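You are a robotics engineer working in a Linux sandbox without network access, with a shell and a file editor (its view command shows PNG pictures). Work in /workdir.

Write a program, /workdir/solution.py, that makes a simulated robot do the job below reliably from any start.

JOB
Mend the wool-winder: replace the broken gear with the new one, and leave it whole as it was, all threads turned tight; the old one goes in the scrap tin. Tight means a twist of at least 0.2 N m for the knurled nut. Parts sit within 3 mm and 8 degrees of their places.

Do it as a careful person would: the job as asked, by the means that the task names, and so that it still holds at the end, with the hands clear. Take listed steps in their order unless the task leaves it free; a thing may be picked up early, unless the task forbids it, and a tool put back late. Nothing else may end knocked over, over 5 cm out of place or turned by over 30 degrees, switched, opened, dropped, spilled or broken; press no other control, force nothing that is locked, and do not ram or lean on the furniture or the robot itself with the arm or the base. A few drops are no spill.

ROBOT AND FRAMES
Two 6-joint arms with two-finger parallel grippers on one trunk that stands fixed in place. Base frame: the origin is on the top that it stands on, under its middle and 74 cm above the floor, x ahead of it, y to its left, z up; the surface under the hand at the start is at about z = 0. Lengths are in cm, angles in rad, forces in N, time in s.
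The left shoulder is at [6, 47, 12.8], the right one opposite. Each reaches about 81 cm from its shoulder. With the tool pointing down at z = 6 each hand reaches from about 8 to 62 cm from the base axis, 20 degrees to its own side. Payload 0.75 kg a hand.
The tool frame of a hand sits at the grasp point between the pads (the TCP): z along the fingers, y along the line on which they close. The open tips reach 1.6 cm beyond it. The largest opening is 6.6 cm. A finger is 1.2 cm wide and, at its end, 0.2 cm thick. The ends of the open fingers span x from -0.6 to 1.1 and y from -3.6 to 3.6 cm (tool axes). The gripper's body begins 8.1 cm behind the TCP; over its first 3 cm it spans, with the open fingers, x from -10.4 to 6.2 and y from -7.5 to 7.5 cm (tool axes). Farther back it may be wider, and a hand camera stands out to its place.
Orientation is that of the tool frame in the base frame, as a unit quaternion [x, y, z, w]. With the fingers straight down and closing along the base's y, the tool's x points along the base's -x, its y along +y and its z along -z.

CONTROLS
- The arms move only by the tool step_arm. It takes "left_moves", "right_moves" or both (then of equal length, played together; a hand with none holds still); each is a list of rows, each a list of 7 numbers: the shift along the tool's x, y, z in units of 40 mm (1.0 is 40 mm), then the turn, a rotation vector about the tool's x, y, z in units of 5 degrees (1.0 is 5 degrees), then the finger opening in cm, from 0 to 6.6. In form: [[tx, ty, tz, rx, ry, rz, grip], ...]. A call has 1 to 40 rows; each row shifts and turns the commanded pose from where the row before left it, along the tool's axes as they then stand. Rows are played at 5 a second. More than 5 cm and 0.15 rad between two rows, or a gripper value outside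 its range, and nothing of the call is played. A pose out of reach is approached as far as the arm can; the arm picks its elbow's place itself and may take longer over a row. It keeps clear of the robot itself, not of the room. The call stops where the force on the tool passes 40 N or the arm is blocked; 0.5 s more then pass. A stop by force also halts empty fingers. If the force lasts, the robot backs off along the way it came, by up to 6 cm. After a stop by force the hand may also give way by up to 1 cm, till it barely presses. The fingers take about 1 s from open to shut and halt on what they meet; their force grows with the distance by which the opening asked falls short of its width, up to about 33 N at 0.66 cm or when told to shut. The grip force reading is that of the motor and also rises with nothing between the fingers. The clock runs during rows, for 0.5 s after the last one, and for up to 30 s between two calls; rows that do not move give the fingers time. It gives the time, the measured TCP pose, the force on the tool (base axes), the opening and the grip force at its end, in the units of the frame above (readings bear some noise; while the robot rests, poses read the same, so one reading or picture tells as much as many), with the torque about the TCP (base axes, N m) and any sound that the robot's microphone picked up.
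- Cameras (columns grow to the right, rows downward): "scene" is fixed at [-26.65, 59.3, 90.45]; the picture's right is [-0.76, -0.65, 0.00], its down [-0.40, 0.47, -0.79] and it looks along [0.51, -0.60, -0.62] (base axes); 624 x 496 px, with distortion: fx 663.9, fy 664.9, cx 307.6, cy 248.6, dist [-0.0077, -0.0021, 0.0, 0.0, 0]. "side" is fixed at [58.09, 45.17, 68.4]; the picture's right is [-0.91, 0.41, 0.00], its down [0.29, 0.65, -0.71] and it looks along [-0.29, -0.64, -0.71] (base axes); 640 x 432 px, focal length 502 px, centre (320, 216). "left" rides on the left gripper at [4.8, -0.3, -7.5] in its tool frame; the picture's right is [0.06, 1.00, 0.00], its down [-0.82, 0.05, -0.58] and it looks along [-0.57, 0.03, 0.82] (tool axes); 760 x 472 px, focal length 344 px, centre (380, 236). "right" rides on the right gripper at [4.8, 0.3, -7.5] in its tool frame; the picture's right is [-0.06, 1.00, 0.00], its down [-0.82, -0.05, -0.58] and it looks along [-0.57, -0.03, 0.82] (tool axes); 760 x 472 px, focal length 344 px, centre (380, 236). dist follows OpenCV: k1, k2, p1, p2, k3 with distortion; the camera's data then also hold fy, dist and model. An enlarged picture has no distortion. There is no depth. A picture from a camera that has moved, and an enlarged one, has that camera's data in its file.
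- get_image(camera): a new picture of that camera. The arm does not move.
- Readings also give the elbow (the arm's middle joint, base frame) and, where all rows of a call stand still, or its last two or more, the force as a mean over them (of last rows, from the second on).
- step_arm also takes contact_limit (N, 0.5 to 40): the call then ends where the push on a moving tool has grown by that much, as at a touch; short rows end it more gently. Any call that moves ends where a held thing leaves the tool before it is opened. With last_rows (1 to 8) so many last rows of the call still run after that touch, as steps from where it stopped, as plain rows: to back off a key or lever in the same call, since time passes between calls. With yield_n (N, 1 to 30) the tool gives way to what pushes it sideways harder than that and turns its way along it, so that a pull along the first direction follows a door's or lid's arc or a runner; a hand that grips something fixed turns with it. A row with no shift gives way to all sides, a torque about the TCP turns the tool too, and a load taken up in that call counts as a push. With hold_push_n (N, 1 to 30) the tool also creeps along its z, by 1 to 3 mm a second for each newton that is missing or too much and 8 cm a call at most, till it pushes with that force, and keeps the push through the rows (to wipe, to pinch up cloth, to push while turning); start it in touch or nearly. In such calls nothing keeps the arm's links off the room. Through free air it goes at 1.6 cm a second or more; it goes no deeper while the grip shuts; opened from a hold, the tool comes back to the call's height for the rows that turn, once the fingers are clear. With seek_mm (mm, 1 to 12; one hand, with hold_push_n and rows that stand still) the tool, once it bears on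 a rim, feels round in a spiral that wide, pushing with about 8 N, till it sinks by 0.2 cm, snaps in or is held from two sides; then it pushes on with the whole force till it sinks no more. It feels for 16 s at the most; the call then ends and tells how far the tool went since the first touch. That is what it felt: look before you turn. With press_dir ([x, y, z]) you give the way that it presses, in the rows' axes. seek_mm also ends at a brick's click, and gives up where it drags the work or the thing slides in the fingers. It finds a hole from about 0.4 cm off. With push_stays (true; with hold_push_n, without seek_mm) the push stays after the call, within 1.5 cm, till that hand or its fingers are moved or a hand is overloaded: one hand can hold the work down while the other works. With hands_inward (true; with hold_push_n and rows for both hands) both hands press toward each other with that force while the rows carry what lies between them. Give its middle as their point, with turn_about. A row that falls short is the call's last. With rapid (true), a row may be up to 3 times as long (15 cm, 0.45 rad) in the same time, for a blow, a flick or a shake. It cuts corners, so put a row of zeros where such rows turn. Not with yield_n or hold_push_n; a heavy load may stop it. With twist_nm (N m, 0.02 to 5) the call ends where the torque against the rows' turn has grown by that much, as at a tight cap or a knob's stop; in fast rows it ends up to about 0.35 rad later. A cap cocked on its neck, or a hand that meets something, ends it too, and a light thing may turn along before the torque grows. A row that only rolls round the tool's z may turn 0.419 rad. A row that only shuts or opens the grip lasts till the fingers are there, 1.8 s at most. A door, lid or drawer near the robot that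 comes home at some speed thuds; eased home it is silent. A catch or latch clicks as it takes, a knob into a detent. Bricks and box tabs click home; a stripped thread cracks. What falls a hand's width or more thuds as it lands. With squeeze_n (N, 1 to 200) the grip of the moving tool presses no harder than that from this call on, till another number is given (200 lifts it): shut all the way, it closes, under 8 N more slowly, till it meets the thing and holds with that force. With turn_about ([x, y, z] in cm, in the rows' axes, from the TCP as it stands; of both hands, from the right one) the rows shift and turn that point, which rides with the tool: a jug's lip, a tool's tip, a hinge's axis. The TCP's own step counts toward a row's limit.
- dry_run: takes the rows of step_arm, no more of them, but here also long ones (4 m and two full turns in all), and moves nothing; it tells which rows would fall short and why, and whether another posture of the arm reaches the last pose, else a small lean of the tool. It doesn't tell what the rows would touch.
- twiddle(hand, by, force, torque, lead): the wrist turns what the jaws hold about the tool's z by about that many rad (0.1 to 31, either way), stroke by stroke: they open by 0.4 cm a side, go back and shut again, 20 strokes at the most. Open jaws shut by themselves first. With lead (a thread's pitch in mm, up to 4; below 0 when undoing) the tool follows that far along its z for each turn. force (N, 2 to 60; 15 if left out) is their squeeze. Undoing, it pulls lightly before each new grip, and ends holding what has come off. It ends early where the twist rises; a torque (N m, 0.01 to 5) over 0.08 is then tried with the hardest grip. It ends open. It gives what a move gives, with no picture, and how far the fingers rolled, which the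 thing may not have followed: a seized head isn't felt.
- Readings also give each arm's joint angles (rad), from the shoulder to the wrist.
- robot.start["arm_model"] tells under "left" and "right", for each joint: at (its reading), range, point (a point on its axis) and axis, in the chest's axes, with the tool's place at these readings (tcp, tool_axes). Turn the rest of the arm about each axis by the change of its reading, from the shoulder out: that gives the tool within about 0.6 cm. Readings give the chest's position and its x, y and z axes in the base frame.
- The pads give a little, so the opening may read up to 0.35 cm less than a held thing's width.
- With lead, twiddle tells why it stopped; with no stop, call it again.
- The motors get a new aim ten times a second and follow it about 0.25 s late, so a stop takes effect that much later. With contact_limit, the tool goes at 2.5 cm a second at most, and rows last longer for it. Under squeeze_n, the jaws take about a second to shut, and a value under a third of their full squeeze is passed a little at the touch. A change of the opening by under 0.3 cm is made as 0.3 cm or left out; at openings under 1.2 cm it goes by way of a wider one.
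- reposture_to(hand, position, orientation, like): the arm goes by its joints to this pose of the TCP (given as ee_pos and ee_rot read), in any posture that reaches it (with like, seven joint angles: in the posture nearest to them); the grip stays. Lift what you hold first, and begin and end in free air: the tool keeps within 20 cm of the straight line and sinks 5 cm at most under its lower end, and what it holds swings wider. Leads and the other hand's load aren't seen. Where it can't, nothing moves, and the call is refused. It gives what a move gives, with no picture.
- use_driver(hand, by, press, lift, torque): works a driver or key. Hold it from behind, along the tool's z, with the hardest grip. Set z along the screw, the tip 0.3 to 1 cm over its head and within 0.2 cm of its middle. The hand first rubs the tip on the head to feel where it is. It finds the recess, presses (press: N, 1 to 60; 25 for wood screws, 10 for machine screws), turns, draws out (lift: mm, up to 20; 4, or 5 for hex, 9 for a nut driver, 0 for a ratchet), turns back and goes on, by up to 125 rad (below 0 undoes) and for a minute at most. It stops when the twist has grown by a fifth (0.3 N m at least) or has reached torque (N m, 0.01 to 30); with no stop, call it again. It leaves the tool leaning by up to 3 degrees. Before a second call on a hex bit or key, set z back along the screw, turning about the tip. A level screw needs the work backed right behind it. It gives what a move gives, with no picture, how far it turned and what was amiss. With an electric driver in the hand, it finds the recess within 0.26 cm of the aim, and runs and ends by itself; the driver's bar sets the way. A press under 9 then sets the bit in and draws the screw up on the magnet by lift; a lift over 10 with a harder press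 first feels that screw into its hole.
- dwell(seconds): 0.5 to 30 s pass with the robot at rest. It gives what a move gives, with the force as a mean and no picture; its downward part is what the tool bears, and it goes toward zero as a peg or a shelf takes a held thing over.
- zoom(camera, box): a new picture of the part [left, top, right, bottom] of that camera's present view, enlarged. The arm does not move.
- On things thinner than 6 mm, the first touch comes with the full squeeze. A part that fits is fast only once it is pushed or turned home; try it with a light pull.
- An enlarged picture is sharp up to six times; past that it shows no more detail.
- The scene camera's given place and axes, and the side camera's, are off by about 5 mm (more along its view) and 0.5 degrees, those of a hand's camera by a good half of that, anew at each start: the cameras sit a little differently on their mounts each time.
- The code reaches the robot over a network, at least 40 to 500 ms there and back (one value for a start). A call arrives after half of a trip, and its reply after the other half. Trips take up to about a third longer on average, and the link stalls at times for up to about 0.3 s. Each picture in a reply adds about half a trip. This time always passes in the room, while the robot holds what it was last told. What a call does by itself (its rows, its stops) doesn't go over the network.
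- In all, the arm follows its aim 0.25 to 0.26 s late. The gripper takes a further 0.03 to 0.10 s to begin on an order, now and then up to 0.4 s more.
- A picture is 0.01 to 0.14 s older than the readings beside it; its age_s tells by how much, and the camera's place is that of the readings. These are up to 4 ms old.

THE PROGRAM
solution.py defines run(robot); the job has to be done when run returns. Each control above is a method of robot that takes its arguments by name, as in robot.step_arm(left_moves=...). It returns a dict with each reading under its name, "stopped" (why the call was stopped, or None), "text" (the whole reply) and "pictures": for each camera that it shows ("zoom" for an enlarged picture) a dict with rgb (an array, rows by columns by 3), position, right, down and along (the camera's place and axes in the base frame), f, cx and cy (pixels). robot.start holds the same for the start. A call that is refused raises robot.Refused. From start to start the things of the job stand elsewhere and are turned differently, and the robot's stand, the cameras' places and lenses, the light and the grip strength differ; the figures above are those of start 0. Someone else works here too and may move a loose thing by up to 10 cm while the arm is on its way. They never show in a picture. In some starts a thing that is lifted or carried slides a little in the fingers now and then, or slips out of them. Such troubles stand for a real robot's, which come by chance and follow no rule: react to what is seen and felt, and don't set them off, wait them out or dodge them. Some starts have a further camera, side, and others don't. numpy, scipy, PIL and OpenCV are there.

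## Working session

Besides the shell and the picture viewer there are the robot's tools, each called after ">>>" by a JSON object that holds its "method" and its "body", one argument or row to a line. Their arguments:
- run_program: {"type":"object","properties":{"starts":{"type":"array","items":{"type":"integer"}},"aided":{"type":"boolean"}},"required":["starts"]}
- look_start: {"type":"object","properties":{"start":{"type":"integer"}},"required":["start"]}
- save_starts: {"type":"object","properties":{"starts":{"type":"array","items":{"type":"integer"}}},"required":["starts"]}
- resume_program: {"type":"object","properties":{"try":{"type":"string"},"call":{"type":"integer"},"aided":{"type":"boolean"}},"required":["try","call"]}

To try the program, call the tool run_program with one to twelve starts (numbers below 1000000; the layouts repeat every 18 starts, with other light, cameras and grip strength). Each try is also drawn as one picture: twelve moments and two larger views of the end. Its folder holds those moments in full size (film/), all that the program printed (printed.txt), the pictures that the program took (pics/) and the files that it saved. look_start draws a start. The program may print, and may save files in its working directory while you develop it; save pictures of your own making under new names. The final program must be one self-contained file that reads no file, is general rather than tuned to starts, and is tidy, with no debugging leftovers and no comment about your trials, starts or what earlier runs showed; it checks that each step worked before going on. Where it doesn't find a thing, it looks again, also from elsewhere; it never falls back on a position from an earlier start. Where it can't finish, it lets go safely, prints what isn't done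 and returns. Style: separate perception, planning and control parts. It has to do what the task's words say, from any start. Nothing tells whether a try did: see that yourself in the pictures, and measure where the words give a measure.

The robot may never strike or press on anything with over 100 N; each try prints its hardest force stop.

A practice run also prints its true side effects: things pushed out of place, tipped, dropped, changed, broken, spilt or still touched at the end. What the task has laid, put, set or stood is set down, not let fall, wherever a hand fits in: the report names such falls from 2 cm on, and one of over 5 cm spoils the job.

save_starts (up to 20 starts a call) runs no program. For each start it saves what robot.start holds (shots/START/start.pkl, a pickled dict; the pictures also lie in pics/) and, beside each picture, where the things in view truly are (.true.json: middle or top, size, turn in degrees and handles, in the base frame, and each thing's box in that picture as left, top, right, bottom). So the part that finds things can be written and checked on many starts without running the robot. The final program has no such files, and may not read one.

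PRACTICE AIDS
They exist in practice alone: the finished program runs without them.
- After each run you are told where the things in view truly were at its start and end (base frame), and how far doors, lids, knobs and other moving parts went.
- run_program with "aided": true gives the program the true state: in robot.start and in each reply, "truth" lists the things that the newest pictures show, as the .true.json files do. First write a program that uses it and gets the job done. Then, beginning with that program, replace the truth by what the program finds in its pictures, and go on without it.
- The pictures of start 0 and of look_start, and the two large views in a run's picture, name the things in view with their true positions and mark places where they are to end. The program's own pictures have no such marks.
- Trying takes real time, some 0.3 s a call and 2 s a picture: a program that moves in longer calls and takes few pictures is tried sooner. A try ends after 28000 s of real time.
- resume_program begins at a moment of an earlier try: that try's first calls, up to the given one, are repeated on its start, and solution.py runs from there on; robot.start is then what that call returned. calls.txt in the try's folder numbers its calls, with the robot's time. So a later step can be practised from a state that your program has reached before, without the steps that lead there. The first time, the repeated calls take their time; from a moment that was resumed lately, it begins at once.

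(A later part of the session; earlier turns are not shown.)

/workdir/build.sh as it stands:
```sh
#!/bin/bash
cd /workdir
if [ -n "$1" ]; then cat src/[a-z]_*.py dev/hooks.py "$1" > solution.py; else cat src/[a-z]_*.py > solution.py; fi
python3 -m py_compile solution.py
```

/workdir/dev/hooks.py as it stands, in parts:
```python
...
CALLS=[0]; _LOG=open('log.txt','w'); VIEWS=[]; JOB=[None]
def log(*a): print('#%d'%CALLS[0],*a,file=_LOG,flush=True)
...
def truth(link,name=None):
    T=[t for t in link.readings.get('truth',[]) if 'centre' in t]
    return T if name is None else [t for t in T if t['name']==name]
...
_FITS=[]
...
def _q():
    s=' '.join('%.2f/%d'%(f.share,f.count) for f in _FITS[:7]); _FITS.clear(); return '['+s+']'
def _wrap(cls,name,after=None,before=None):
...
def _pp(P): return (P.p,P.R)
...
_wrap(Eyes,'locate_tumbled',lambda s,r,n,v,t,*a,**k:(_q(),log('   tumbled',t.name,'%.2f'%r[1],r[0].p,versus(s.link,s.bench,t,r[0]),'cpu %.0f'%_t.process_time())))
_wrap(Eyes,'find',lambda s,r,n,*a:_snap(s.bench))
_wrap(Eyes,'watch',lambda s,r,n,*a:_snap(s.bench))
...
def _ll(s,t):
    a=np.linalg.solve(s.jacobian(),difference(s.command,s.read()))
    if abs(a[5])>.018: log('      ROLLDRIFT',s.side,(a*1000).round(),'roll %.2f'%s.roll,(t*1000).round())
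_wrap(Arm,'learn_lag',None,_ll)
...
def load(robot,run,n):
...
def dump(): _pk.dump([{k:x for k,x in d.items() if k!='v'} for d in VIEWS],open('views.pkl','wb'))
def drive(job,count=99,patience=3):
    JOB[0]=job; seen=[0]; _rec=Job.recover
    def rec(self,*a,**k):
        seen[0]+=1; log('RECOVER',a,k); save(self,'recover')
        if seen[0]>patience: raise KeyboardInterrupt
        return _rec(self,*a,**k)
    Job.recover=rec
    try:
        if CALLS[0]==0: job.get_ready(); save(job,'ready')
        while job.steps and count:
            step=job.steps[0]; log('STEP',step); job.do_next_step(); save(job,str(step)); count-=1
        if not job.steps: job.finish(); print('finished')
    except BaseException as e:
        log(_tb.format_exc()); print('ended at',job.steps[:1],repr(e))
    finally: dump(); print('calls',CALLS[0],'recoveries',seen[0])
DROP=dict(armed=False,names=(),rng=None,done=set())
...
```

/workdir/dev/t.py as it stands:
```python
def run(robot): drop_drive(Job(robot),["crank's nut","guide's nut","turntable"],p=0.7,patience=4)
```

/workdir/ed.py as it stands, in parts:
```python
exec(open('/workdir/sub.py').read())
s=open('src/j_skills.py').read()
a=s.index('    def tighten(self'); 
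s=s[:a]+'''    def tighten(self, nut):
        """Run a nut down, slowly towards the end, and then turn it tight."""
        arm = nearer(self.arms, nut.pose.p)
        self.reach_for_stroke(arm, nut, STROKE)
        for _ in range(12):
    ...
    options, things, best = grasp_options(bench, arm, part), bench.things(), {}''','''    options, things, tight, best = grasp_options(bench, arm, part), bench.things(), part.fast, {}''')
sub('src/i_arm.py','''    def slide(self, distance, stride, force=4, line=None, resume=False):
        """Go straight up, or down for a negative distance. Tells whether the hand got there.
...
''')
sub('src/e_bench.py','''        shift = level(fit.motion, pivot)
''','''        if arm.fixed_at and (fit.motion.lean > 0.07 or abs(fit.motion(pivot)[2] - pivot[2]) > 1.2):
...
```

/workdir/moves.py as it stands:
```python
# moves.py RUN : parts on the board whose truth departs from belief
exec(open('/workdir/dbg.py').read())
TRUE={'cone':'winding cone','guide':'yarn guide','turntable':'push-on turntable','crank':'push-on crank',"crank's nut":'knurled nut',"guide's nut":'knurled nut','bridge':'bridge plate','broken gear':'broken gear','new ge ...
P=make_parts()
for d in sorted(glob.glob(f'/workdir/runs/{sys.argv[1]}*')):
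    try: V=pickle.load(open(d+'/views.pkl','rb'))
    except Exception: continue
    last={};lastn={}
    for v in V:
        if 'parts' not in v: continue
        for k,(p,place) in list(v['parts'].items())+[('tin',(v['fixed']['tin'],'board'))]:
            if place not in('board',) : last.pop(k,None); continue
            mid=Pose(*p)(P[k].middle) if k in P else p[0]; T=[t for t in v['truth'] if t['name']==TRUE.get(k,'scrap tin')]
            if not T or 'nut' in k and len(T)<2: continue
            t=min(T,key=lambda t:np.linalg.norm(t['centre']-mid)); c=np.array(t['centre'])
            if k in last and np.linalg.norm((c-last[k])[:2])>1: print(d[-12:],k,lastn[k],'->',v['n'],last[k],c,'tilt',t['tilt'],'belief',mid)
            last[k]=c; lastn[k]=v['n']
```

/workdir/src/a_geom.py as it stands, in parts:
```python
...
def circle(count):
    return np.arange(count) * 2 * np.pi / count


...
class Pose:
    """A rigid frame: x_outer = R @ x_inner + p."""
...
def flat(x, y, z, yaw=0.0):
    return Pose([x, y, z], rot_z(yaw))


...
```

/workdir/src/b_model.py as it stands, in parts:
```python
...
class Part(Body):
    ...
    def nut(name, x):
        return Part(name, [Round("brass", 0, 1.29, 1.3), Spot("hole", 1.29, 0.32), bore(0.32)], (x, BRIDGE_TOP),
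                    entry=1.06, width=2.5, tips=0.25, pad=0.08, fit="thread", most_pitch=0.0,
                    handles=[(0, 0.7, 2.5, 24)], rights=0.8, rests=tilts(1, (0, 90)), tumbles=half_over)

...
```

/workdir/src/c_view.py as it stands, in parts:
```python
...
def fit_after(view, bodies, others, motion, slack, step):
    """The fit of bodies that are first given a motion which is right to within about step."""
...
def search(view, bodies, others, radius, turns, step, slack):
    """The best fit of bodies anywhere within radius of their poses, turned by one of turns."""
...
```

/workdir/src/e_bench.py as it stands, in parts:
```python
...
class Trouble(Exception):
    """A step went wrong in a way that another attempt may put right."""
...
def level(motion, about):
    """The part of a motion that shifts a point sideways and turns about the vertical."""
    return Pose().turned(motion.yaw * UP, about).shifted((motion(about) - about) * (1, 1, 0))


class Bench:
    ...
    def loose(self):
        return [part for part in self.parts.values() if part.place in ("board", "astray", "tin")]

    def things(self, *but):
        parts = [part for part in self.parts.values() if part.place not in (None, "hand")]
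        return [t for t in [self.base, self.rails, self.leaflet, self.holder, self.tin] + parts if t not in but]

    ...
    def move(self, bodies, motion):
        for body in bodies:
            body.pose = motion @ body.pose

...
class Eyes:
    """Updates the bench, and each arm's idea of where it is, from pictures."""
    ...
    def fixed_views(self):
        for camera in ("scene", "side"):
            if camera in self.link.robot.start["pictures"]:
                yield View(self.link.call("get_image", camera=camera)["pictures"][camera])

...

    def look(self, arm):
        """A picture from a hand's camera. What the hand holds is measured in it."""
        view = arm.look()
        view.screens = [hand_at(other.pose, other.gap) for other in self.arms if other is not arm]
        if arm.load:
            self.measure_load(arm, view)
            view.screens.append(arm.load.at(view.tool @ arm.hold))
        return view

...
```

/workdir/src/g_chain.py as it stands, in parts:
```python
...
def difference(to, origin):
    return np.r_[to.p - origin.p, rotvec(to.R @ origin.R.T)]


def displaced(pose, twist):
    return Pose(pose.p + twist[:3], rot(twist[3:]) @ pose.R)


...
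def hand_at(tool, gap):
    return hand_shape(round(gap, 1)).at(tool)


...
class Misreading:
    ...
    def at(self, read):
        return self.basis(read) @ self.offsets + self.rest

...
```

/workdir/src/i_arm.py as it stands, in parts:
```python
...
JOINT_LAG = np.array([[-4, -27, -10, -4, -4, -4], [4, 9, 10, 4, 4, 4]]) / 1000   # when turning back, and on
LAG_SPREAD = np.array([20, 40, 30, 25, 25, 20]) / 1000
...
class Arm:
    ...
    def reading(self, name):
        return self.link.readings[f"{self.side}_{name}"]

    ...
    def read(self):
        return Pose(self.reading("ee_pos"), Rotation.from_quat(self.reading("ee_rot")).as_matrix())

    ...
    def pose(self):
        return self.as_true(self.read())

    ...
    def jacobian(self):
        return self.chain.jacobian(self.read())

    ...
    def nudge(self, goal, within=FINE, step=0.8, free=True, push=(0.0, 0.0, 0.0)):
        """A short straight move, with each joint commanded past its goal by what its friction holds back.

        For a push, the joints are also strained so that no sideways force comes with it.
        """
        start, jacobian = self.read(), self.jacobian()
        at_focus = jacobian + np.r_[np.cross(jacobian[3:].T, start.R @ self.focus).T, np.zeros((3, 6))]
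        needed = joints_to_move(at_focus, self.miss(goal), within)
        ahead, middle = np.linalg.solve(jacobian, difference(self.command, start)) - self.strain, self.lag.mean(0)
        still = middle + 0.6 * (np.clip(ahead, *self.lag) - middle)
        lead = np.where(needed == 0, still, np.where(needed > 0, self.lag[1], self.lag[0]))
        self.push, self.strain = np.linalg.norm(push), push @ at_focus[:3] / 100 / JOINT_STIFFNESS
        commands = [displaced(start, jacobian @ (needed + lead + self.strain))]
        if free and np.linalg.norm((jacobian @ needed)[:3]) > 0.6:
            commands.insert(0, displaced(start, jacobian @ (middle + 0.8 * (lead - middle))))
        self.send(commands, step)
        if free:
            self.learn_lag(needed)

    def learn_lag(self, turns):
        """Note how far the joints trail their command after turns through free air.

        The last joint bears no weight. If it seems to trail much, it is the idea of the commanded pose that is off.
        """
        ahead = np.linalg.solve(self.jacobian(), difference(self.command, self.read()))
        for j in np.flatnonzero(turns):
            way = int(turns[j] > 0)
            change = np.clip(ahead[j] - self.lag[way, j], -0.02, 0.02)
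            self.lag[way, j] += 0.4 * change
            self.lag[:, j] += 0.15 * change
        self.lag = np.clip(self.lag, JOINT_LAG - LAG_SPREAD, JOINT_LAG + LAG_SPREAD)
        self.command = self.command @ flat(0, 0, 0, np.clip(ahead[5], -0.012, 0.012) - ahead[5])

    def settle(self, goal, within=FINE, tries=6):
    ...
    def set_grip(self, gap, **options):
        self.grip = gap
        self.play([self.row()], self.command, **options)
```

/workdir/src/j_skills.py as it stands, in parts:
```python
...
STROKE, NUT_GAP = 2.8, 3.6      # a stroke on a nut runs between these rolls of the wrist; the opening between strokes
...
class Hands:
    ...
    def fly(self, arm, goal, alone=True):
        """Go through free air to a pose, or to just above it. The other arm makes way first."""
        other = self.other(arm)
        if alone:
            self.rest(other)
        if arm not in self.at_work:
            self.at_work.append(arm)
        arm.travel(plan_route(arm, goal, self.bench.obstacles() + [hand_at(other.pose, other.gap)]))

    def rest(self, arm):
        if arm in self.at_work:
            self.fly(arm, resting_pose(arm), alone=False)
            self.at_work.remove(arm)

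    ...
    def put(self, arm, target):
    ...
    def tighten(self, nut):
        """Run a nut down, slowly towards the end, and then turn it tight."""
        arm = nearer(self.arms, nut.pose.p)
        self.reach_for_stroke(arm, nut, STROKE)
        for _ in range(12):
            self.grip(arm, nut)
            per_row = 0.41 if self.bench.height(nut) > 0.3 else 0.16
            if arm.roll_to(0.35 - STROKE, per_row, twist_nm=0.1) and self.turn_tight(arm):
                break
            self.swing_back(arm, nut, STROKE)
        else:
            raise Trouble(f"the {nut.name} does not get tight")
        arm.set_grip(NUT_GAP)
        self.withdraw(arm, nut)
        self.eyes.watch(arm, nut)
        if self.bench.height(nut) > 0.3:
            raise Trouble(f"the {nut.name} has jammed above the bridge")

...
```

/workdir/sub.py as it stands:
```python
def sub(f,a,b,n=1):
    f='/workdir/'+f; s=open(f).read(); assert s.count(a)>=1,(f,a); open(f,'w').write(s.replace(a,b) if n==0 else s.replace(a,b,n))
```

```bash
cd /workdir && cat src/c_view.py src/d_fingers.py
```

```text
# ======================================================================================
# Perception: pictures, and fitting solids to their outlines
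# ======================================================================================

# Colours as (log brightness, log red/green, log blue/green) against the grey board,
# each with its spread.
COLOURS = {
    "board": ((0.0, 0.0, 0.0), (0.5, 0.10, 0.12)),
    "green": ((-0.25, -0.40, -0.17), (0.55, 0.16, 0.14)),
    "post": ((-0.55, -0.50, -0.20), (0.60, 0.25, 0.18)),
    "cream": ((0.40, 0.0, -0.03), (0.35, 0.08, 0.13)),
    "white": ((0.55, -0.02, 0.08), (0.32, 0.08, 0.10)),
    "orange": ((-0.15, 0.62, -0.80), (0.50, 0.20, 0.35)),
    "red": ((-0.25, 1.15, 0.10), (0.50, 0.35, 0.25)),
    "blue": ((0.0, -0.52, 0.33), (0.50, 0.22, 0.16)),
    "brass": ((-0.10, 0.20, -0.85), (0.55, 0.14, 0.32)),
    "yellow": ((0.05, 0.12, -1.00), (0.45, 0.13, 0.35)),
    "wood": ((0.25, 0.16, -0.28), (0.45, 0.10, 0.20)),
    "knob": ((-0.45, 0.30, -0.34), (0.60, 0.18, 0.20)),
    "steel": ((0.35, 0.0, 0.03), (0.45, 0.13, 0.18)),
    "slate": ((-0.35, -0.03, 0.12), (0.55, 0.10, 0.14)),
    "hole": ((-0.9, 0.0, 0.0), (0.70, 0.50, 0.60)),
    "black": ((-1.3, 0.0, 0.03), (0.60, 0.20, 0.20)),
    "any": ((0.0, 0.0, 0.0), (0.90, 3.00, 3.00)),
}
COLOUR_INDEX = {name: i for i, name in enumerate(COLOURS)}
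COLOUR_MEAN = np.array([c[0] for c in COLOURS.values()])
COLOUR_SPREAD = np.array([c[1] for c in COLOURS.values()])
BRIGHT_GREYS = [COLOUR_INDEX[name] for name in ("cream", "white", "steel")]
UNKNOWN = -1
NARROW, WIDE, WIDEST = (10, 6, 4, 2.7), (22, 14, 8, 5, 3.5, 2.7), (36, 26, 18, 12, 8, 5, 3.5, 2.7)


def tone(rgb):
    rgb = rgb + 4.0
    return np.log(np.stack([rgb.mean(-1), rgb[..., 0] / rgb[..., 1], rgb[..., 2] / rgb[..., 1]], -1))


def board_tone(rgb):
    """The tone of the commonest dull grey in a picture."""
    tones = tone(cv2.resize(rgb, None, fx=0.2, fy=0.2, interpolation=cv2.INTER_AREA)).reshape(-1, 3)
    tones = tones[(tones[:, 0] > 4.1) & (np.abs(tones[:, 1] - 0.04) < 0.14) & (np.abs(tones[:, 2] + 0.13) < 0.2)]
    if len(tones) < 50:
        return np.array([4.8, 0.04, -0.13])
    centre = np.array([np.percentile(tones[:, 0], 35), *np.median(tones[:, 1:], 0)])
    for _ in range(4):
        weight = np.exp(-0.5 * np.sum(((tones - centre) / (0.15, 0.04, 0.05)) ** 2, 1)) + 1e-9
        centre = weight @ tones / weight.sum()
    return centre


class View:
    """One picture with its pinhole camera. The camera's axes are right, down and along."""

    def __init__(self, picture):
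        self.rgb = np.asarray(picture["rgb"], np.float32)
        self.height, self.width = self.rgb.shape[:2]
        self.f = np.array([picture["f"], picture.get("fy", picture["f"])])
        self.centre = np.array([picture["cx"], picture["cy"]]) - 0.5
        u, _, vt = np.linalg.svd(np.c_[picture["right"], picture["down"], picture["along"]])
        self.camera = Pose(picture["position"], u @ vt)
        self.grey = board_tone(self.rgb)
        self.hidden = np.zeros((self.height, self.width), bool)

    def local(self, points):
        return (points - self.camera.p) @ self.camera.R

    def pixels(self, points):
        seen = self.local(points)
        return seen[..., :2] / np.maximum(seen[..., 2:], 1e-3) * self.f + self.centre

    def rays(self, pixels):
        return unit(np.c_[(pixels - self.centre) / self.f, np.ones(len(pixels))]) @ self.camera.R.T

    def sample(self, pixels):
        pixels = np.asarray(pixels, np.float32)
        return cv2.remap(self.rgb, pixels[..., 0], pixels[..., 1], cv2.INTER_LINEAR, borderMode=cv2.BORDER_REPLICATE)

    def cells(self, pixels):
        """The rows and columns of pixels, held within the picture."""
        return (np.clip(pixels[..., 1] + 0.5, 0, self.height - 1).astype(int),
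                np.clip(pixels[..., 0] + 0.5, 0, self.width - 1).astype(int))

    def sees(self, pixels, margin=3):
        inside = np.all((pixels >= margin) & (pixels < (self.width - margin, self.height - margin)), -1)
        return inside & ~self.hidden[self.cells(pixels)]

    def misfit(self, rgb, colour):
        """Squared distance, in spreads, between pixel values and colours of the table above."""
        return np.sum(((tone(rgb) - self.grey - COLOUR_MEAN[colour]) / COLOUR_SPREAD[colour]) ** 2, -1)

    def likeness(self, colour):
        """For each pixel, how much it looks like a colour, from 0 to 1."""
        if colour not in BRIGHT_GREYS:
            return np.exp(-self.misfit(self.rgb, colour) / 6)
        tones = tone(self.rgb) - self.grey
        hue = np.sum(((tones - COLOUR_MEAN[colour]) / COLOUR_SPREAD[colour])[..., 1:] ** 2, -1)
        return np.clip(0.3 + 1.4 * tones[..., 0], 0, 1) * np.exp(-hue / 8)


def cast(bodies, eye, rays, skip=None):
    """Distance and colour of the first solid along each ray."""
    depth, colour = np.full(len(rays), np.inf), np.full(len(rays), COLOUR_INDEX["board"])
    for body in bodies:
        near = np.flatnonzero(np.linalg.norm(np.cross(rays, body.pose(body.middle) - eye), axis=1) < body.radius + 0.3)
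        origin, local = body.pose.inv()(eye), rays[near] @ body.pose.R
        for solid in body.solids if len(near) else ():
            t = solid.hit(origin, local)
            if skip is not None:
                t[skip[near] == id(solid)] = np.inf
            first = t < depth[near]
            depth[near[first]], colour[near[first]] = t[first], COLOUR_INDEX.get(solid.colour, UNKNOWN)
    return depth, colour


def outline(eye, bodies, others, spacing):
    """Points of the bodies' outlines that can be seen from eye, the way out there, and the colours on both sides."""
    found, creases = [], bodies[0].creases
    for body in bodies:
        for solid in body.solids:
            if solid.edges and solid.colour:
                points, out = solid.outline(body.pose.inv()(eye), spacing, creases)
                found.append((body.pose(points), out @ body.pose.R.T, np.full(len(out), id(solid)),
                              np.full(len(out), COLOUR_INDEX[solid.colour])))
    points, out, owner, inner = (np.concatenate(column) for column in zip(*found))
    reach = np.linalg.norm(points - eye, axis=1)
    aside = out * np.minimum(reach, 40)[:, None]
    rays = unit(np.vstack([points - 0.002 * aside, points + 0.005 * aside]) - eye)
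    depth, colour = (a.reshape(2, -1) for a in cast(bodies + others, eye, rays, np.tile(owner, 2)))
    keep = (depth[0] > reach - 0.15) & (depth[1] > reach - 0.4) & (colour[1] != UNKNOWN)
    keep &= creases | (colour[1] != inner)
    return points[keep], out[keep], inner[keep], colour[1][keep]


def find_edges(view, pixels, normal, inner, outer, reach):
    """For each outline point, the offset along its normal of the likeliest edge, and a weight."""
    step = 0.5 if reach <= 8 else 1.0
    side, span = int(2.5 / step), int(1 / step)
    offsets = np.arange(-int(reach / step) - side - 1, int(reach / step) + side + 2) * step
    line = pixels[:, None] + offsets[None, :, None] * normal[:, None]
    across = normal[:, None, ::-1] * (1, -1)
    profile = sum(view.sample(line + k * across) for k in (-1.2, 0, 1.2)) / 3
    index = np.arange(side, len(offsets) - side)
    change = (profile[:, index + span] - profile[:, index - span]) / np.exp(view.grey[0])
    shade = change.mean(-1, keepdims=True)
    strength = np.sqrt(shade[..., 0] ** 2 + 3 * np.sum((change - shade) ** 2, -1))
    misfit = view.misfit(profile[:, index - side], inner[:, None])
    misfit = misfit + 0.5 * np.minimum(view.misfit(profile[:, index + side], outer[:, None]), 9)
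    score = strength / (strength + 0.25) * np.exp(-misfit / 6 - 0.5 * (offsets[index] / reach) ** 2)
    score = (score * view.sees(line[:, index], 2))[:, 1:-1]
    middle = strength[:, 1:-1]
    score *= (middle >= strength[:, :-2]) & (middle > strength[:, 2:]) & (middle > 0.06)
    best, rows = score.argmax(1), np.arange(len(pixels))
    a, b, c = (strength[rows, best + k] for k in range(3))
    offset = offsets[index[best + 1]] + step * np.clip(0.5 * (a - c) / np.minimum(a - 2 * b + c, -1e-9), -1, 1)
    return offset, np.clip(score[rows, best] / 0.3, 0, 1) * (score[rows, best] > 0.05)


class Fit:
    """A motion of some bodies, with the share and the number of their outline points that then lie on edges."""

    def __init__(self, motion=None, share=0.0, count=0):
        self.motion, self.share, self.count = motion or Pose(), share, count

    @property
    def quality(self):
        return self.share * self.count / (self.count + 8)

    @property
    def evidence(self):
        """The points that lie on edges, less those that do not."""
        return self.count * (2 - 1 / max(self.share, 0.01))


def fit_outline(view, bodies, others, slack, pivot, reaches=NARROW, spacing=0.2, behind=None):
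    """Move bodies from their expected poses until their outlines lie on the picture's edges.

    slack gives how far they are likely to be shifted along x, y, z and turned about these axes through pivot.
    """
    state, prior = np.zeros(6), np.diag(1 / np.square(slack))
    motion, result = Pose(), Fit()
    for reach in reaches:
        points, out, inner, outer = outline(view.camera.p, moved(bodies, motion), others, spacing)
        keep = view.sees(view.pixels(points))
        if keep.sum() < 8:
            return Fit()
        points, out, inner = points[keep], out[keep], inner[keep]
        outer = np.full(len(inner), COLOUR_INDEX[behind]) if behind else outer[keep]
        sight, pixels = points - view.camera.p, view.pixels(points)
        normal = unit((np.cross(np.cross(sight, out), sight) @ view.camera.R)[:, :2] / view.f)
        offset, weight = find_edges(view, pixels, normal, inner, outer, reach)
        target, points = np.sum(pixels * normal, 1) + offset, motion.inv()(points)
        for scale in (reach, reach / 2, reach / 3, max(reach / 5, 0.7)):
            seen = view.local(motion(points))
            error = target - np.sum(view.pixels(motion(points)) * normal, 1)
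            pull = normal * view.f / seen[:, 2:]
            pull = np.c_[pull, -np.sum(pull * seen[:, :2], 1) / seen[:, 2]] @ view.camera.R.T
            jacobian = np.c_[pull, np.cross((points - pivot) @ motion.R.T, pull)]
            w = 0.25 * weight / (1 + (error / scale) ** 2) ** 2 / max(scale, 1.0) ** 2
            state += np.linalg.solve(jacobian.T @ (jacobian * w[:, None]) + prior,
                                     jacobian.T @ (w * error) - prior @ state)
            motion = Pose().turned(state[3:], pivot).shifted(state[:3])
        agree = (weight > 0) & (np.abs(error) < 1.2 + 8 / np.maximum(seen[:, 2], 8))
        result = Fit(motion, agree.mean(), int(agree.sum()))
    return result


def mistakable(colour):
    """For each colour of the table, and last for an unknown one, whether it might be taken for this colour."""
    near = np.sum(((COLOUR_MEAN - COLOUR_MEAN[colour]) / COLOUR_SPREAD[colour]) ** 2, 1) < 6
    near[[COLOUR_INDEX["white"], COLOUR_INDEX["any"]]] = True
    return np.r_[near, True]


def sweep(view, bodies, others, radius, groups, step, count=3):
    """For each group of motions: those motions, shifted within radius, that lay the bodies on patches of their own
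    colours, the best first."""
    eye, line = view.camera.p, np.arange(-int(radius / step), int(radius / step) + 1) * step
    shifts = np.stack(np.meshgrid(line, line, [0.0]), -1).reshape(-1, 3)
    shifts = shifts[np.linalg.norm(shifts, axis=1) <= radius]
    coarse = np.stack(np.meshgrid(np.arange(2, view.width, 4), np.arange(2, view.height, 4)), -1)
    depth, known = (a.reshape(coarse.shape[:2]) for a in cast(others, eye, view.rays(coarse.reshape(-1, 2))))
    blur = 0.4 * step * view.f[0] / np.linalg.norm(groups[0][0](bodies[0].pose.p) - eye)

    @functools.lru_cache(maxsize=None)
    def patches(colour):
        explained = (np.isfinite(depth) & mistakable(colour)[known]).astype(np.float32)
        free = ~view.hidden & (cv2.resize(explained, (view.width, view.height)) == 0)
        free[[0, -1]] = free[:, [0, -1]] = False
        return np.where(free, cv2.GaussianBlur(view.likeness(colour), (0, 0), blur), np.nan)

    def best_shifts(motion):
        points, out, inner, _ = outline(eye, moved(bodies, motion), [], 0.25)
        score, chosen = np.zeros(len(shifts)), np.linspace(0, len(points) - 1, min(len(points), 100)).astype(int)
        for colour in set(inner[chosen]):
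            k = chosen[inner[chosen] == colour]
            inside, outside = (view.cells(view.pixels((points[k] + way * step * out[k])[:, None] + shifts))
                               for way in (-0.45, 1.0))
            score += np.nansum(patches(colour)[inside] - patches(colour)[outside], 0)
        for _ in range(4):
            best = score.argmax()
            yield score[best] / max(len(chosen), 20), motion.shifted(shifts[best])
            score[np.linalg.norm(shifts - shifts[best], axis=1) < 3 * step] = -1

    def best_motions(group):
        kept = []
        for _, motion in sorted((pair for motion in group for pair in best_shifts(motion)), key=lambda pair: -pair[0]):
            skin = motion(bodies[0].pose(bodies[0].points))
            if len(kept) < count and all(cKDTree(skin).query(known)[0].max() > step for _, known in kept):
                kept.append((motion, skin))
        return [motion for motion, _ in kept]

    return [best_motions(group) for group in groups]


def fit_after(view, bodies, others, motion, slack, step):
    """The fit of bodies that are first given a motion which is right to within about step."""
    pivot = motion(bodies[0].pose(bodies[0].middle))
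    size = view.f[0] / np.linalg.norm(pivot - view.camera.p)
    reaches = [reach for reach in WIDE if reach < max(2.2 * step * size, 6)]
    fit = fit_outline(view, moved(bodies, motion), others, slack, pivot, reaches, min(step / 3, 0.5))
    fit.motion = fit.motion @ motion
    return fit


def best_of(fits):
    return max(fits, key=lambda fit: fit.quality, default=Fit())


def search(view, bodies, others, radius, turns, step, slack):
    """The best fit of bodies anywhere within radius of their poses, turned by one of turns."""
    spins = [Pose().turned(turn * UP, bodies[0].pose.p) for turn in turns]
    motions = sweep(view, bodies, others, radius, [spins], step, 5)[0]
    best = best_of(fit_after(view, bodies, others, motion, slack, step) for motion in motions)
    around = [best.motion.shifted(2 * step * rot_z(angle)[:, 0]) for angle in circle(6)] * int(0.2 < best.quality < 0.85)
    return best_of([best] + [fit_after(view, bodies, others, motion, slack, step) for motion in around])


def tooth_phase(view, pose, teeth, others):
    """How far a gear's teeth are turned from the x axis of pose, and how clearly their bright ridges stand out."""
    steps = 16
    angle, radius = np.meshgrid(np.arange(teeth.count * steps) * teeth.pitch / steps,
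                                teeth.root + np.array([0.12, 0.22, 0.32]))
    points = pose(teeth.centre + np.stack([radius * np.cos(angle), radius * np.sin(angle), 0 * angle], -1))
    pixels, sight = view.pixels(points), points[1] - view.camera.p
    seen = view.sees(pixels).all(0) & (cast(others, view.camera.p, unit(sight))[0] > np.linalg.norm(sight, axis=1) - 0.3)
    whole = seen.reshape(teeth.count, steps).all(1)
    if whole.sum() < 4:
        return 0.0, 0.0
    red = np.log(view.sample(pixels)[..., 0] + 20).mean(0).reshape(teeth.count, steps)[whole]
    comb = sum(np.roll(red.mean(0), k) for k in (-1, 0, 0, 1)) / 4
    peak = comb.argmax()
    a, b, c = comb[np.arange(peak - 1, peak + 2) % steps]
    phase = (peak + 0.5 * (a - c) / min(a - 2 * b + c, -1e-9)) * teeth.pitch / steps
    return wrap(phase, teeth.pitch), b - comb.mean()


class Finger:
    """The outline of one finger in the tool's frame; way is the side of the tool's y that it is on."""

    colour, edges = "black", True

    def __init__(self, gap, way):
        def point(x, y, z):
            return np.array([x, way * (gap / 2 + y), z])

        self.way = way
        self.ridge = point(0.874, 0.242, 1.6), point(1.804, 2.216, -3.0)
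        self.end = point(0.874, 0.0, 1.6), point(-0.094, 0.0, 1.6)
        self.heel = point(-0.094, 0.0, 1.6), point(-2.136, 0.567, -4.0)
        self.rest = [point(-3.2, 0.86, -7.0), point(0.0, 9.0, -7.0), point(3.07, 9.0, -5.0), point(3.07, 1.6, -5.0),
                     point(1.804, 2.216, -3.0)]

    def skin(self):
        """The corners of the patch that the finger hides from the hand's camera."""
        return np.array([self.ridge[0], self.end[0], self.heel[0], *self.rest])

    def outline(self, eye, spacing, creases):
        points, out = [], []
        for (a, b), first, last, count, way in ((self.ridge, 0.05, 0.6, 30, (1, self.way, 0)),
                                                (self.end, 0.2, 0.85, 10, (0, -self.way, 0)),
                                                (self.heel, 0.04, 0.85, 36, (0, -self.way, 0))):
            line = a + np.outer(np.linspace(first, last, count), b - a)
            normal = unit(np.cross(b - a, line - eye))
            points.append(line)
            out.append(normal * np.sign(normal @ way)[:, None])
        return np.vstack(points), np.vstack(out)

    def hit(self, eye, rays):
        return np.full(len(rays), np.inf)


def find_mount(view, nominal, gap):
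    """Where the camera truly sits in the tool's frame, from the outline of the open fingers."""
    view.camera = nominal
    fingers, slack = [Body([Finger(gap, -1), Finger(gap, 1)])], (0.3, 0.2, 0.45, 0.004, 0.004, 0.004)
    fits = [fit_outline(view, fingers, [], slack, nominal.p, (reach, 16, 10, 6, 3, 2), behind="any")
            for reach in (30, 18, 45)]
    best = max(fits, key=lambda fit: fit.share)
    return best.motion.inv() @ nominal, best.share


def hide_fingers(view, tool, gap):
    mask = np.zeros(view.hidden.shape, np.uint8)
    for way in (-1, 1):
        cv2.fillPoly(mask, [np.round(view.pixels(tool(Finger(gap, way).skin()))).astype(np.int32)], 1)
    view.hidden = cv2.dilate(mask, np.ones((9, 9), np.uint8)) > 0
```

```bash
cd /workdir; ls runs/039_start114/film runs/038_start104/film; ls runs/039_start114/pics | grep scene | head; python3 -c "
from PIL import Image;import glob
for f in sorted(glob.glob('/workdir/runs/039_start114/film/*'))[:3]+sorted(glob.glob('/workdir/runs/039_start114/pics/*scene.png'))[:1]: print(f,Image.open(f).size)"; df -h /workdir | tail -1
```

```text
runs/038_start104/film:
00_0s.png
01_52s.png
02_88s.png
03_150s.png
04_242s.png
05_376s.png
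06_523s.png
07_726s.png
08_894s.png
09_1105s.png
10_1301s.png
11_1578s.png

runs/039_start114/film:
00_0s.png
01_51s.png
02_123s.png
03_190s.png
04_297s.png
05_477s.png
06_707s.png
07_867s.png
08_1083s.png
09_1336s.png
10_1820s.png
11_2092s.png
000_scene.json
000_scene.png
006_scene.json
006_scene.png
222_scene.json
222_scene.png
434_scene.json
434_scene.png
515_scene.json
515_scene.png
/workdir/runs/039_start114/film/00_0s.png (640, 400)
/workdir/runs/039_start114/film/01_51s.png (640, 400)
/workdir/runs/039_start114/film/02_123s.png (640, 400)
/workdir/runs/039_start114/pics/000_scene.png (624, 496)
/dev/vda        252G  4.5G   77G   6% /
```

```bash
cd /workdir && cp -r src src_bak_039 && cat > /tmp/e.py <<'E'
exec(open('/workdir/sub.py').read())
sub('src/i_arm.py','''        """Note how far the joints trail their command after turns through free air.

        The last joint bears no weight. If it seems to trail much, it is the idea of the commanded pose that is off.
        """
        ahead = np.linalg.solve(self.jacobian(), difference(self.command, self.read()))
''','''        """Note how far the joints trail their command after turns through free air.

        What goes beyond their friction is an error in the idea of the commanded pose, as a stop leaves behind.
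        """
        ahead = self.ahead()
''')
sub('src/i_arm.py','''        self.lag = np.clip(self.lag, JOINT_LAG - LAG_SPREAD, JOINT_LAG + LAG_SPREAD)
        self.command = self.command @ flat(0, 0, 0, np.clip(ahead[5], -0.012, 0.012) - ahead[5])
''','''        excess = self.lag - np.clip(self.lag, JOINT_LAG - LAG_SPREAD, JOINT_LAG + LAG_SPREAD)
        self.lag -= excess
        if np.linalg.norm(self.force) < 18:
            self.command = displaced(self.command, -self.jacobian() @ excess.sum(0))

    def learn_roll(self):
        """Take the commanded roll from the reading. The last joint bears no weight, so in free air it hardly trails."""
        self.command = self.command @ flat(0, 0, 0, -self.ahead()[5])
''')
sub('src/i_arm.py','''    @property
    def focus(self):''','''    def ahead(self):
        """How far each joint's command is ahead of its reading."""
        return np.linalg.solve(self.jacobian(), difference(self.command, self.read()))

    @property
    def focus(self):''')
sub('src/i_arm.py','''        ahead, middle = np.linalg.solve(jacobian, difference(self.command, start)) - self.strain, self.lag.mean(0)
''','''        ahead, middle = self.ahead() - self.strain, self.lag.mean(0)
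''')
sub('src/j_skills.py','''            raise Trouble(f"the {nut.name} does not get tight")
        arm.set_grip(NUT_GAP)
''','''            raise Trouble(f"the {nut.name} does not get tight")
        arm.set_grip(NUT_GAP)
        arm.learn_roll()
''')
sub('src/j_skills.py','''            self.rest(other)
        if arm not in''','''            self.rest(other)
            self.eyes.roll_call()
        if arm not in''')
sub('src/e_bench.py','''    def look(self, arm):
''','''    def roll_call(self):
        """See with a fixed camera that the tall parts on the board still stand where they were put."""
        bench, slack = self.bench, (1.0, 1.0, 0.05, 0.003, 0.003, 0.1)
        tall = [part for part in bench.loose() if part.place == "board" and part.middle[2] > 1.5]
        view, hands = tall and next(self.fixed_views()), [hand_at(arm.pose, arm.gap) for arm in self.arms]
        for part in tall:
            others = bench.things(part) + hands + [arm.load.at(arm.pose @ arm.hold) for arm in self.arms if arm.load]
            here = fit_after(view, [part], others, Pose(), slack, 0.6)
            if here.quality < 0.5:
                there = search(view, [part], others, 12, [0.0] if part.sides > 1 else circle(24), 0.6, slack)
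                if there.quality > 0.6 and np.linalg.norm(there.motion(part.pose.p) - part.pose.p) > 2:
                    bench.move([part], level(there.motion, part.pose.p))
                    raise Trouble(f"the {part.name} has been moved")

    def look(self, arm):
''')
sub('dev/hooks.py','''_wrap(Eyes,'find',''','''ROLL=[]
def _rc(s):
    b=s.bench; ROLL.append(dict(n=CALLS[0]+1,parts={k:(_pp(p.pose),p.place) for k,p in b.parts.items()},fixed={k:_pp(getattr(b,k).pose) for k in('base','board','rails','leaflet','holder','tin')},hands=[(_pp(a.pose),a.gap,a.load and (a.load.name,_pp(a.pose@a.hold))) for a in s.arms])); _FITS.clear()
    try: _rc0(s)
    finally:
        if CALLS[0]<ROLL[-1]['n']: ROLL.pop()
        else: ROLL[-1].update(truth=truth(s.link),pic=s.link.readings['pictures']['scene']); log('   roll_call',_q())
_rc0=Eyes.roll_call; Eyes.roll_call=_rc; _wrap(Eyes,'roll_call')
_wrap(Eyes,'find',''')
sub('dev/hooks.py','''    finally: dump(); print('calls',CALLS[0],'recoveries',seen[0])''','''    finally: dump(); _pk.dump(ROLL,open('roll.pkl','wb')); print('calls',CALLS[0],'recoveries',seen[0])''')
sub('dev/hooks.py','''    if abs(a[5])>.018: log(''','''    if np.any(np.abs(a-JOINT_LAG.mean(0))>LAG_SPREAD+np.diff(JOINT_LAG,axis=0)[0]/2-.005): log(''')
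E
python3 /tmp/e.py && echo "def run(robot): drive(Job(robot),patience=8)" > dev/t.py && ./build.sh dev/t.py && grep -n "def displaced" -A8 src/g_chain.py
```

```text
31:def displaced(pose, twist):
32-    return Pose(pose.p + twist[:3], rot(twist[3:]) @ pose.R)
33-
34-
35-def finger_blocks(gap):
36-    """Boxes around the two fingers, in the tool's frame."""
37-    blocks, g = [], gap / 2
38-    for x0, x1, y0, y1, z0, z1 in ((-0.6, 1.1, 0, 0.6, 0.6, 1.6), (-1.0, 1.4, 0, 1.2, -0.6, 0.6),
39-                                   (-1.3, 1.5, 0, 1.6, -1.5, -0.6), (-1.6, 1.7, 0, 2.0, -2.4, -1.5),
```

>>> {"method": "run_program", "body": {
  "starts": [104,114],
  "aided": true
}}

```text
start 104: the program ran to its end; ended at 1578 s after 1071 calls; force stops 0; side effects: none; picture: runs/040_start104/film.png
truly, at the start (base frame, cm): winder base middle [31.6, -3.2, 3.5], turned -93.0 degrees; large gear middle [31.9, 3.9, 5.3], turned -93.0 degrees; small gear middle [31.4, -6.4, 5.3], turned -93.0 degrees; new gear middle [24.8, -36.0, 1.5], turned 6.0 degrees; bridge plate middle [31.6, -3.3, 4.6], turned -93.0 degrees; yarn guide middle [31.0, -15.5, 7.3], turned -93.0 degrees; winding cone middle [31.4, -6.4, 11.2], turned -93.0 degrees; knurled nut middle [32.2, 8.8, 5.6], turned -93.0 degrees; knurled nut middle [31.2, -11.3, 5.6], turned -93.0 degrees; push-on crank middle [32.0, 5.9, 8.5], turned -93.0 degrees; push-on turntable middle [31.4, -6.4, 8.7], turned -93.0 degrees; broken gear middle [31.7, -2.1, 3.3], turned -81.0 degrees; scrap tin top [46.6, 7.9, 1.3], turned -91.0 degrees; scrap tin middle [46.6, 7.9, 2.3], turned -91.0 degrees; winder board middle [45.9, -14.6, 1.7], turned -91.0 degrees; winder leaflet middle [61.8,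 -14.7, 14.2], turned -91.0 degrees
truly, at the end (base frame, cm): winder base middle [31.2, -3.1, 3.5], turned -92.0 degrees; large gear middle [31.5, 3.9, 5.3], turned -93.0 degrees; small gear middle [31.1, -6.4, 5.3], turned -92.0 degrees; new gear middle [31.3, -2.1, 3.3], turned 54.0 degrees; bridge plate middle [31.1, -3.3, 4.6], turned -92.0 degrees; yarn guide middle [30.7, -15.5, 7.3], turned -102.0 degrees; winding cone middle [31.0, -6.4, 11.2], turned -78.0 degrees; knurled nut middle [31.6, 8.8, 5.6], turned -69.0 degrees; knurled nut middle [30.9, -11.2, 5.6], turned -43.0 degrees; push-on crank middle [31.6, 5.9, 8.5], turned -94.0 degrees; push-on turntable middle [31.1, -6.4, 8.7], turned 82.0 degrees; broken gear middle [46.6, 8.0, 1.9], turned -46.0 degrees; scrap tin top [46.6, 7.9, 1.3], turned -91.0 degrees; small t-shirt middle [31.1, 38.9, 3.2], its own corners (two of the hem, then the upper outer ends) [[23.2, 38.5, 0.1], [30.4, 39.3, 0.1], [36.0, 29.1, 0.1], [25.6, 46.6, 0.1]], the middle of its top edge [39.5, 36.7, 0.5], 20% lying open; salon towel middle [29.1, -67.4, 3.1], its own corners [[23.9, -56.5, 0.3], [31.6, -68.4, 0.3], [25.6, -77.9, 0.3], [33.1, -59.4, 1.2]], 18% lying open; folded t-shirt middle [59.9, 45.5, 3.7], turned -89.0 degrees
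finished
calls 1071 recoveries 0

start 114: the program ran to its end; ended at 1420 s after 971 calls; force stops 0; side effects: none; picture: runs/040_start114/film.png
truly, at the start (base frame, cm): winder base middle [29.8, -4.1, 3.5], turned -96.0 degrees; large gear middle [30.6, 3.0, 5.3], turned -96.0 degrees; small gear middle [29.4, -7.2, 5.3], turned -96.0 degrees; new gear middle [31.5, -29.9, 1.5], turned -39.0 degrees; bridge plate middle [29.8, -4.2, 4.6], turned -96.0 degrees; yarn guide middle [28.4, -16.3, 7.3], turned -96.0 degrees; winding cone middle [29.4, -7.2, 11.2], turned -96.0 degrees; knurled nut middle [31.1, 7.9, 5.6], turned -96.0 degrees; knurled nut middle [28.9, -12.1, 5.6], turned -96.0 degrees; push-on crank middle [30.8, 5.0, 8.5], turned -96.0 degrees; push-on turntable middle [29.4, -7.2, 8.7], turned -96.0 degrees; broken gear middle [30.0, -3.0, 3.3], turned -85.0 degrees; scrap tin top [47.5, 5.6, 1.3], turned -91.0 degrees; scrap tin middle [47.5, 5.6, 2.3], turned -91.0 degrees; small t-shirt middle [31.1, 33.9, 3.2], its own corners (two of the hem, then the upper outer ends) [[23.2, 33.5, 0.1], [30.4, 34.3, 0.1], [36.0, 24.1, 0.1], [25.6, 41.6, 0.1]], the middle of its top edge [39.5, 31.7, 0.5], 20% lying open; winder board middle [46.5, -16.9, 1.7], turned -91.0 degrees
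truly, at the end (base frame, cm): winder base middle [29.3, -4.1, 3.5], turned -97.0 degrees; large gear middle [30.2, 2.9, 5.3], turned -99.0 degrees; small gear middle [29.0, -7.3, 5.3], turned -98.0 degrees; new gear middle [29.5, -3.1, 3.3], turned -17.0 degrees; bridge plate middle [29.4, -4.3, 4.6], turned -97.0 degrees; yarn guide middle [27.9, -16.3, 7.3], turned -96.0 degrees; winding cone middle [29.0, -7.3, 11.2], turned -82.0 degrees; knurled nut middle [30.8, 7.8, 5.6], turned -22.0 degrees; knurled nut middle [28.3, -12.2, 5.6], turned -61.0 degrees; push-on crank middle [30.5, 4.9, 8.5], turned -98.0 degrees; push-on turntable middle [29.0, -7.3, 8.7], turned 83.0 degrees; broken gear middle [47.8, 5.4, 1.9], turned -23.0 degrees; scrap tin top [47.5, 5.6, 1.3], turned -91.0 degrees; small t-shirt middle [31.1, 33.9, 3.2], its own corners (two of the hem, then the upper outer ends) [[23.2, 33.5, 0.1], [30.4, 34.3, 0.1], [36.0, 24.1, 0.1], [25.6, 41.6, 0.1]], the middle of its top edge [39.5, 31.7, 0.5], 20% lying open; folded t-shirt middle [59.9, 40.5, 3.7], turned -89.0 degrees; folded t-shirt middle [59.8, 39.6, 1.6], turned -91.0 degrees
finished
calls 971 recoveries 0
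```

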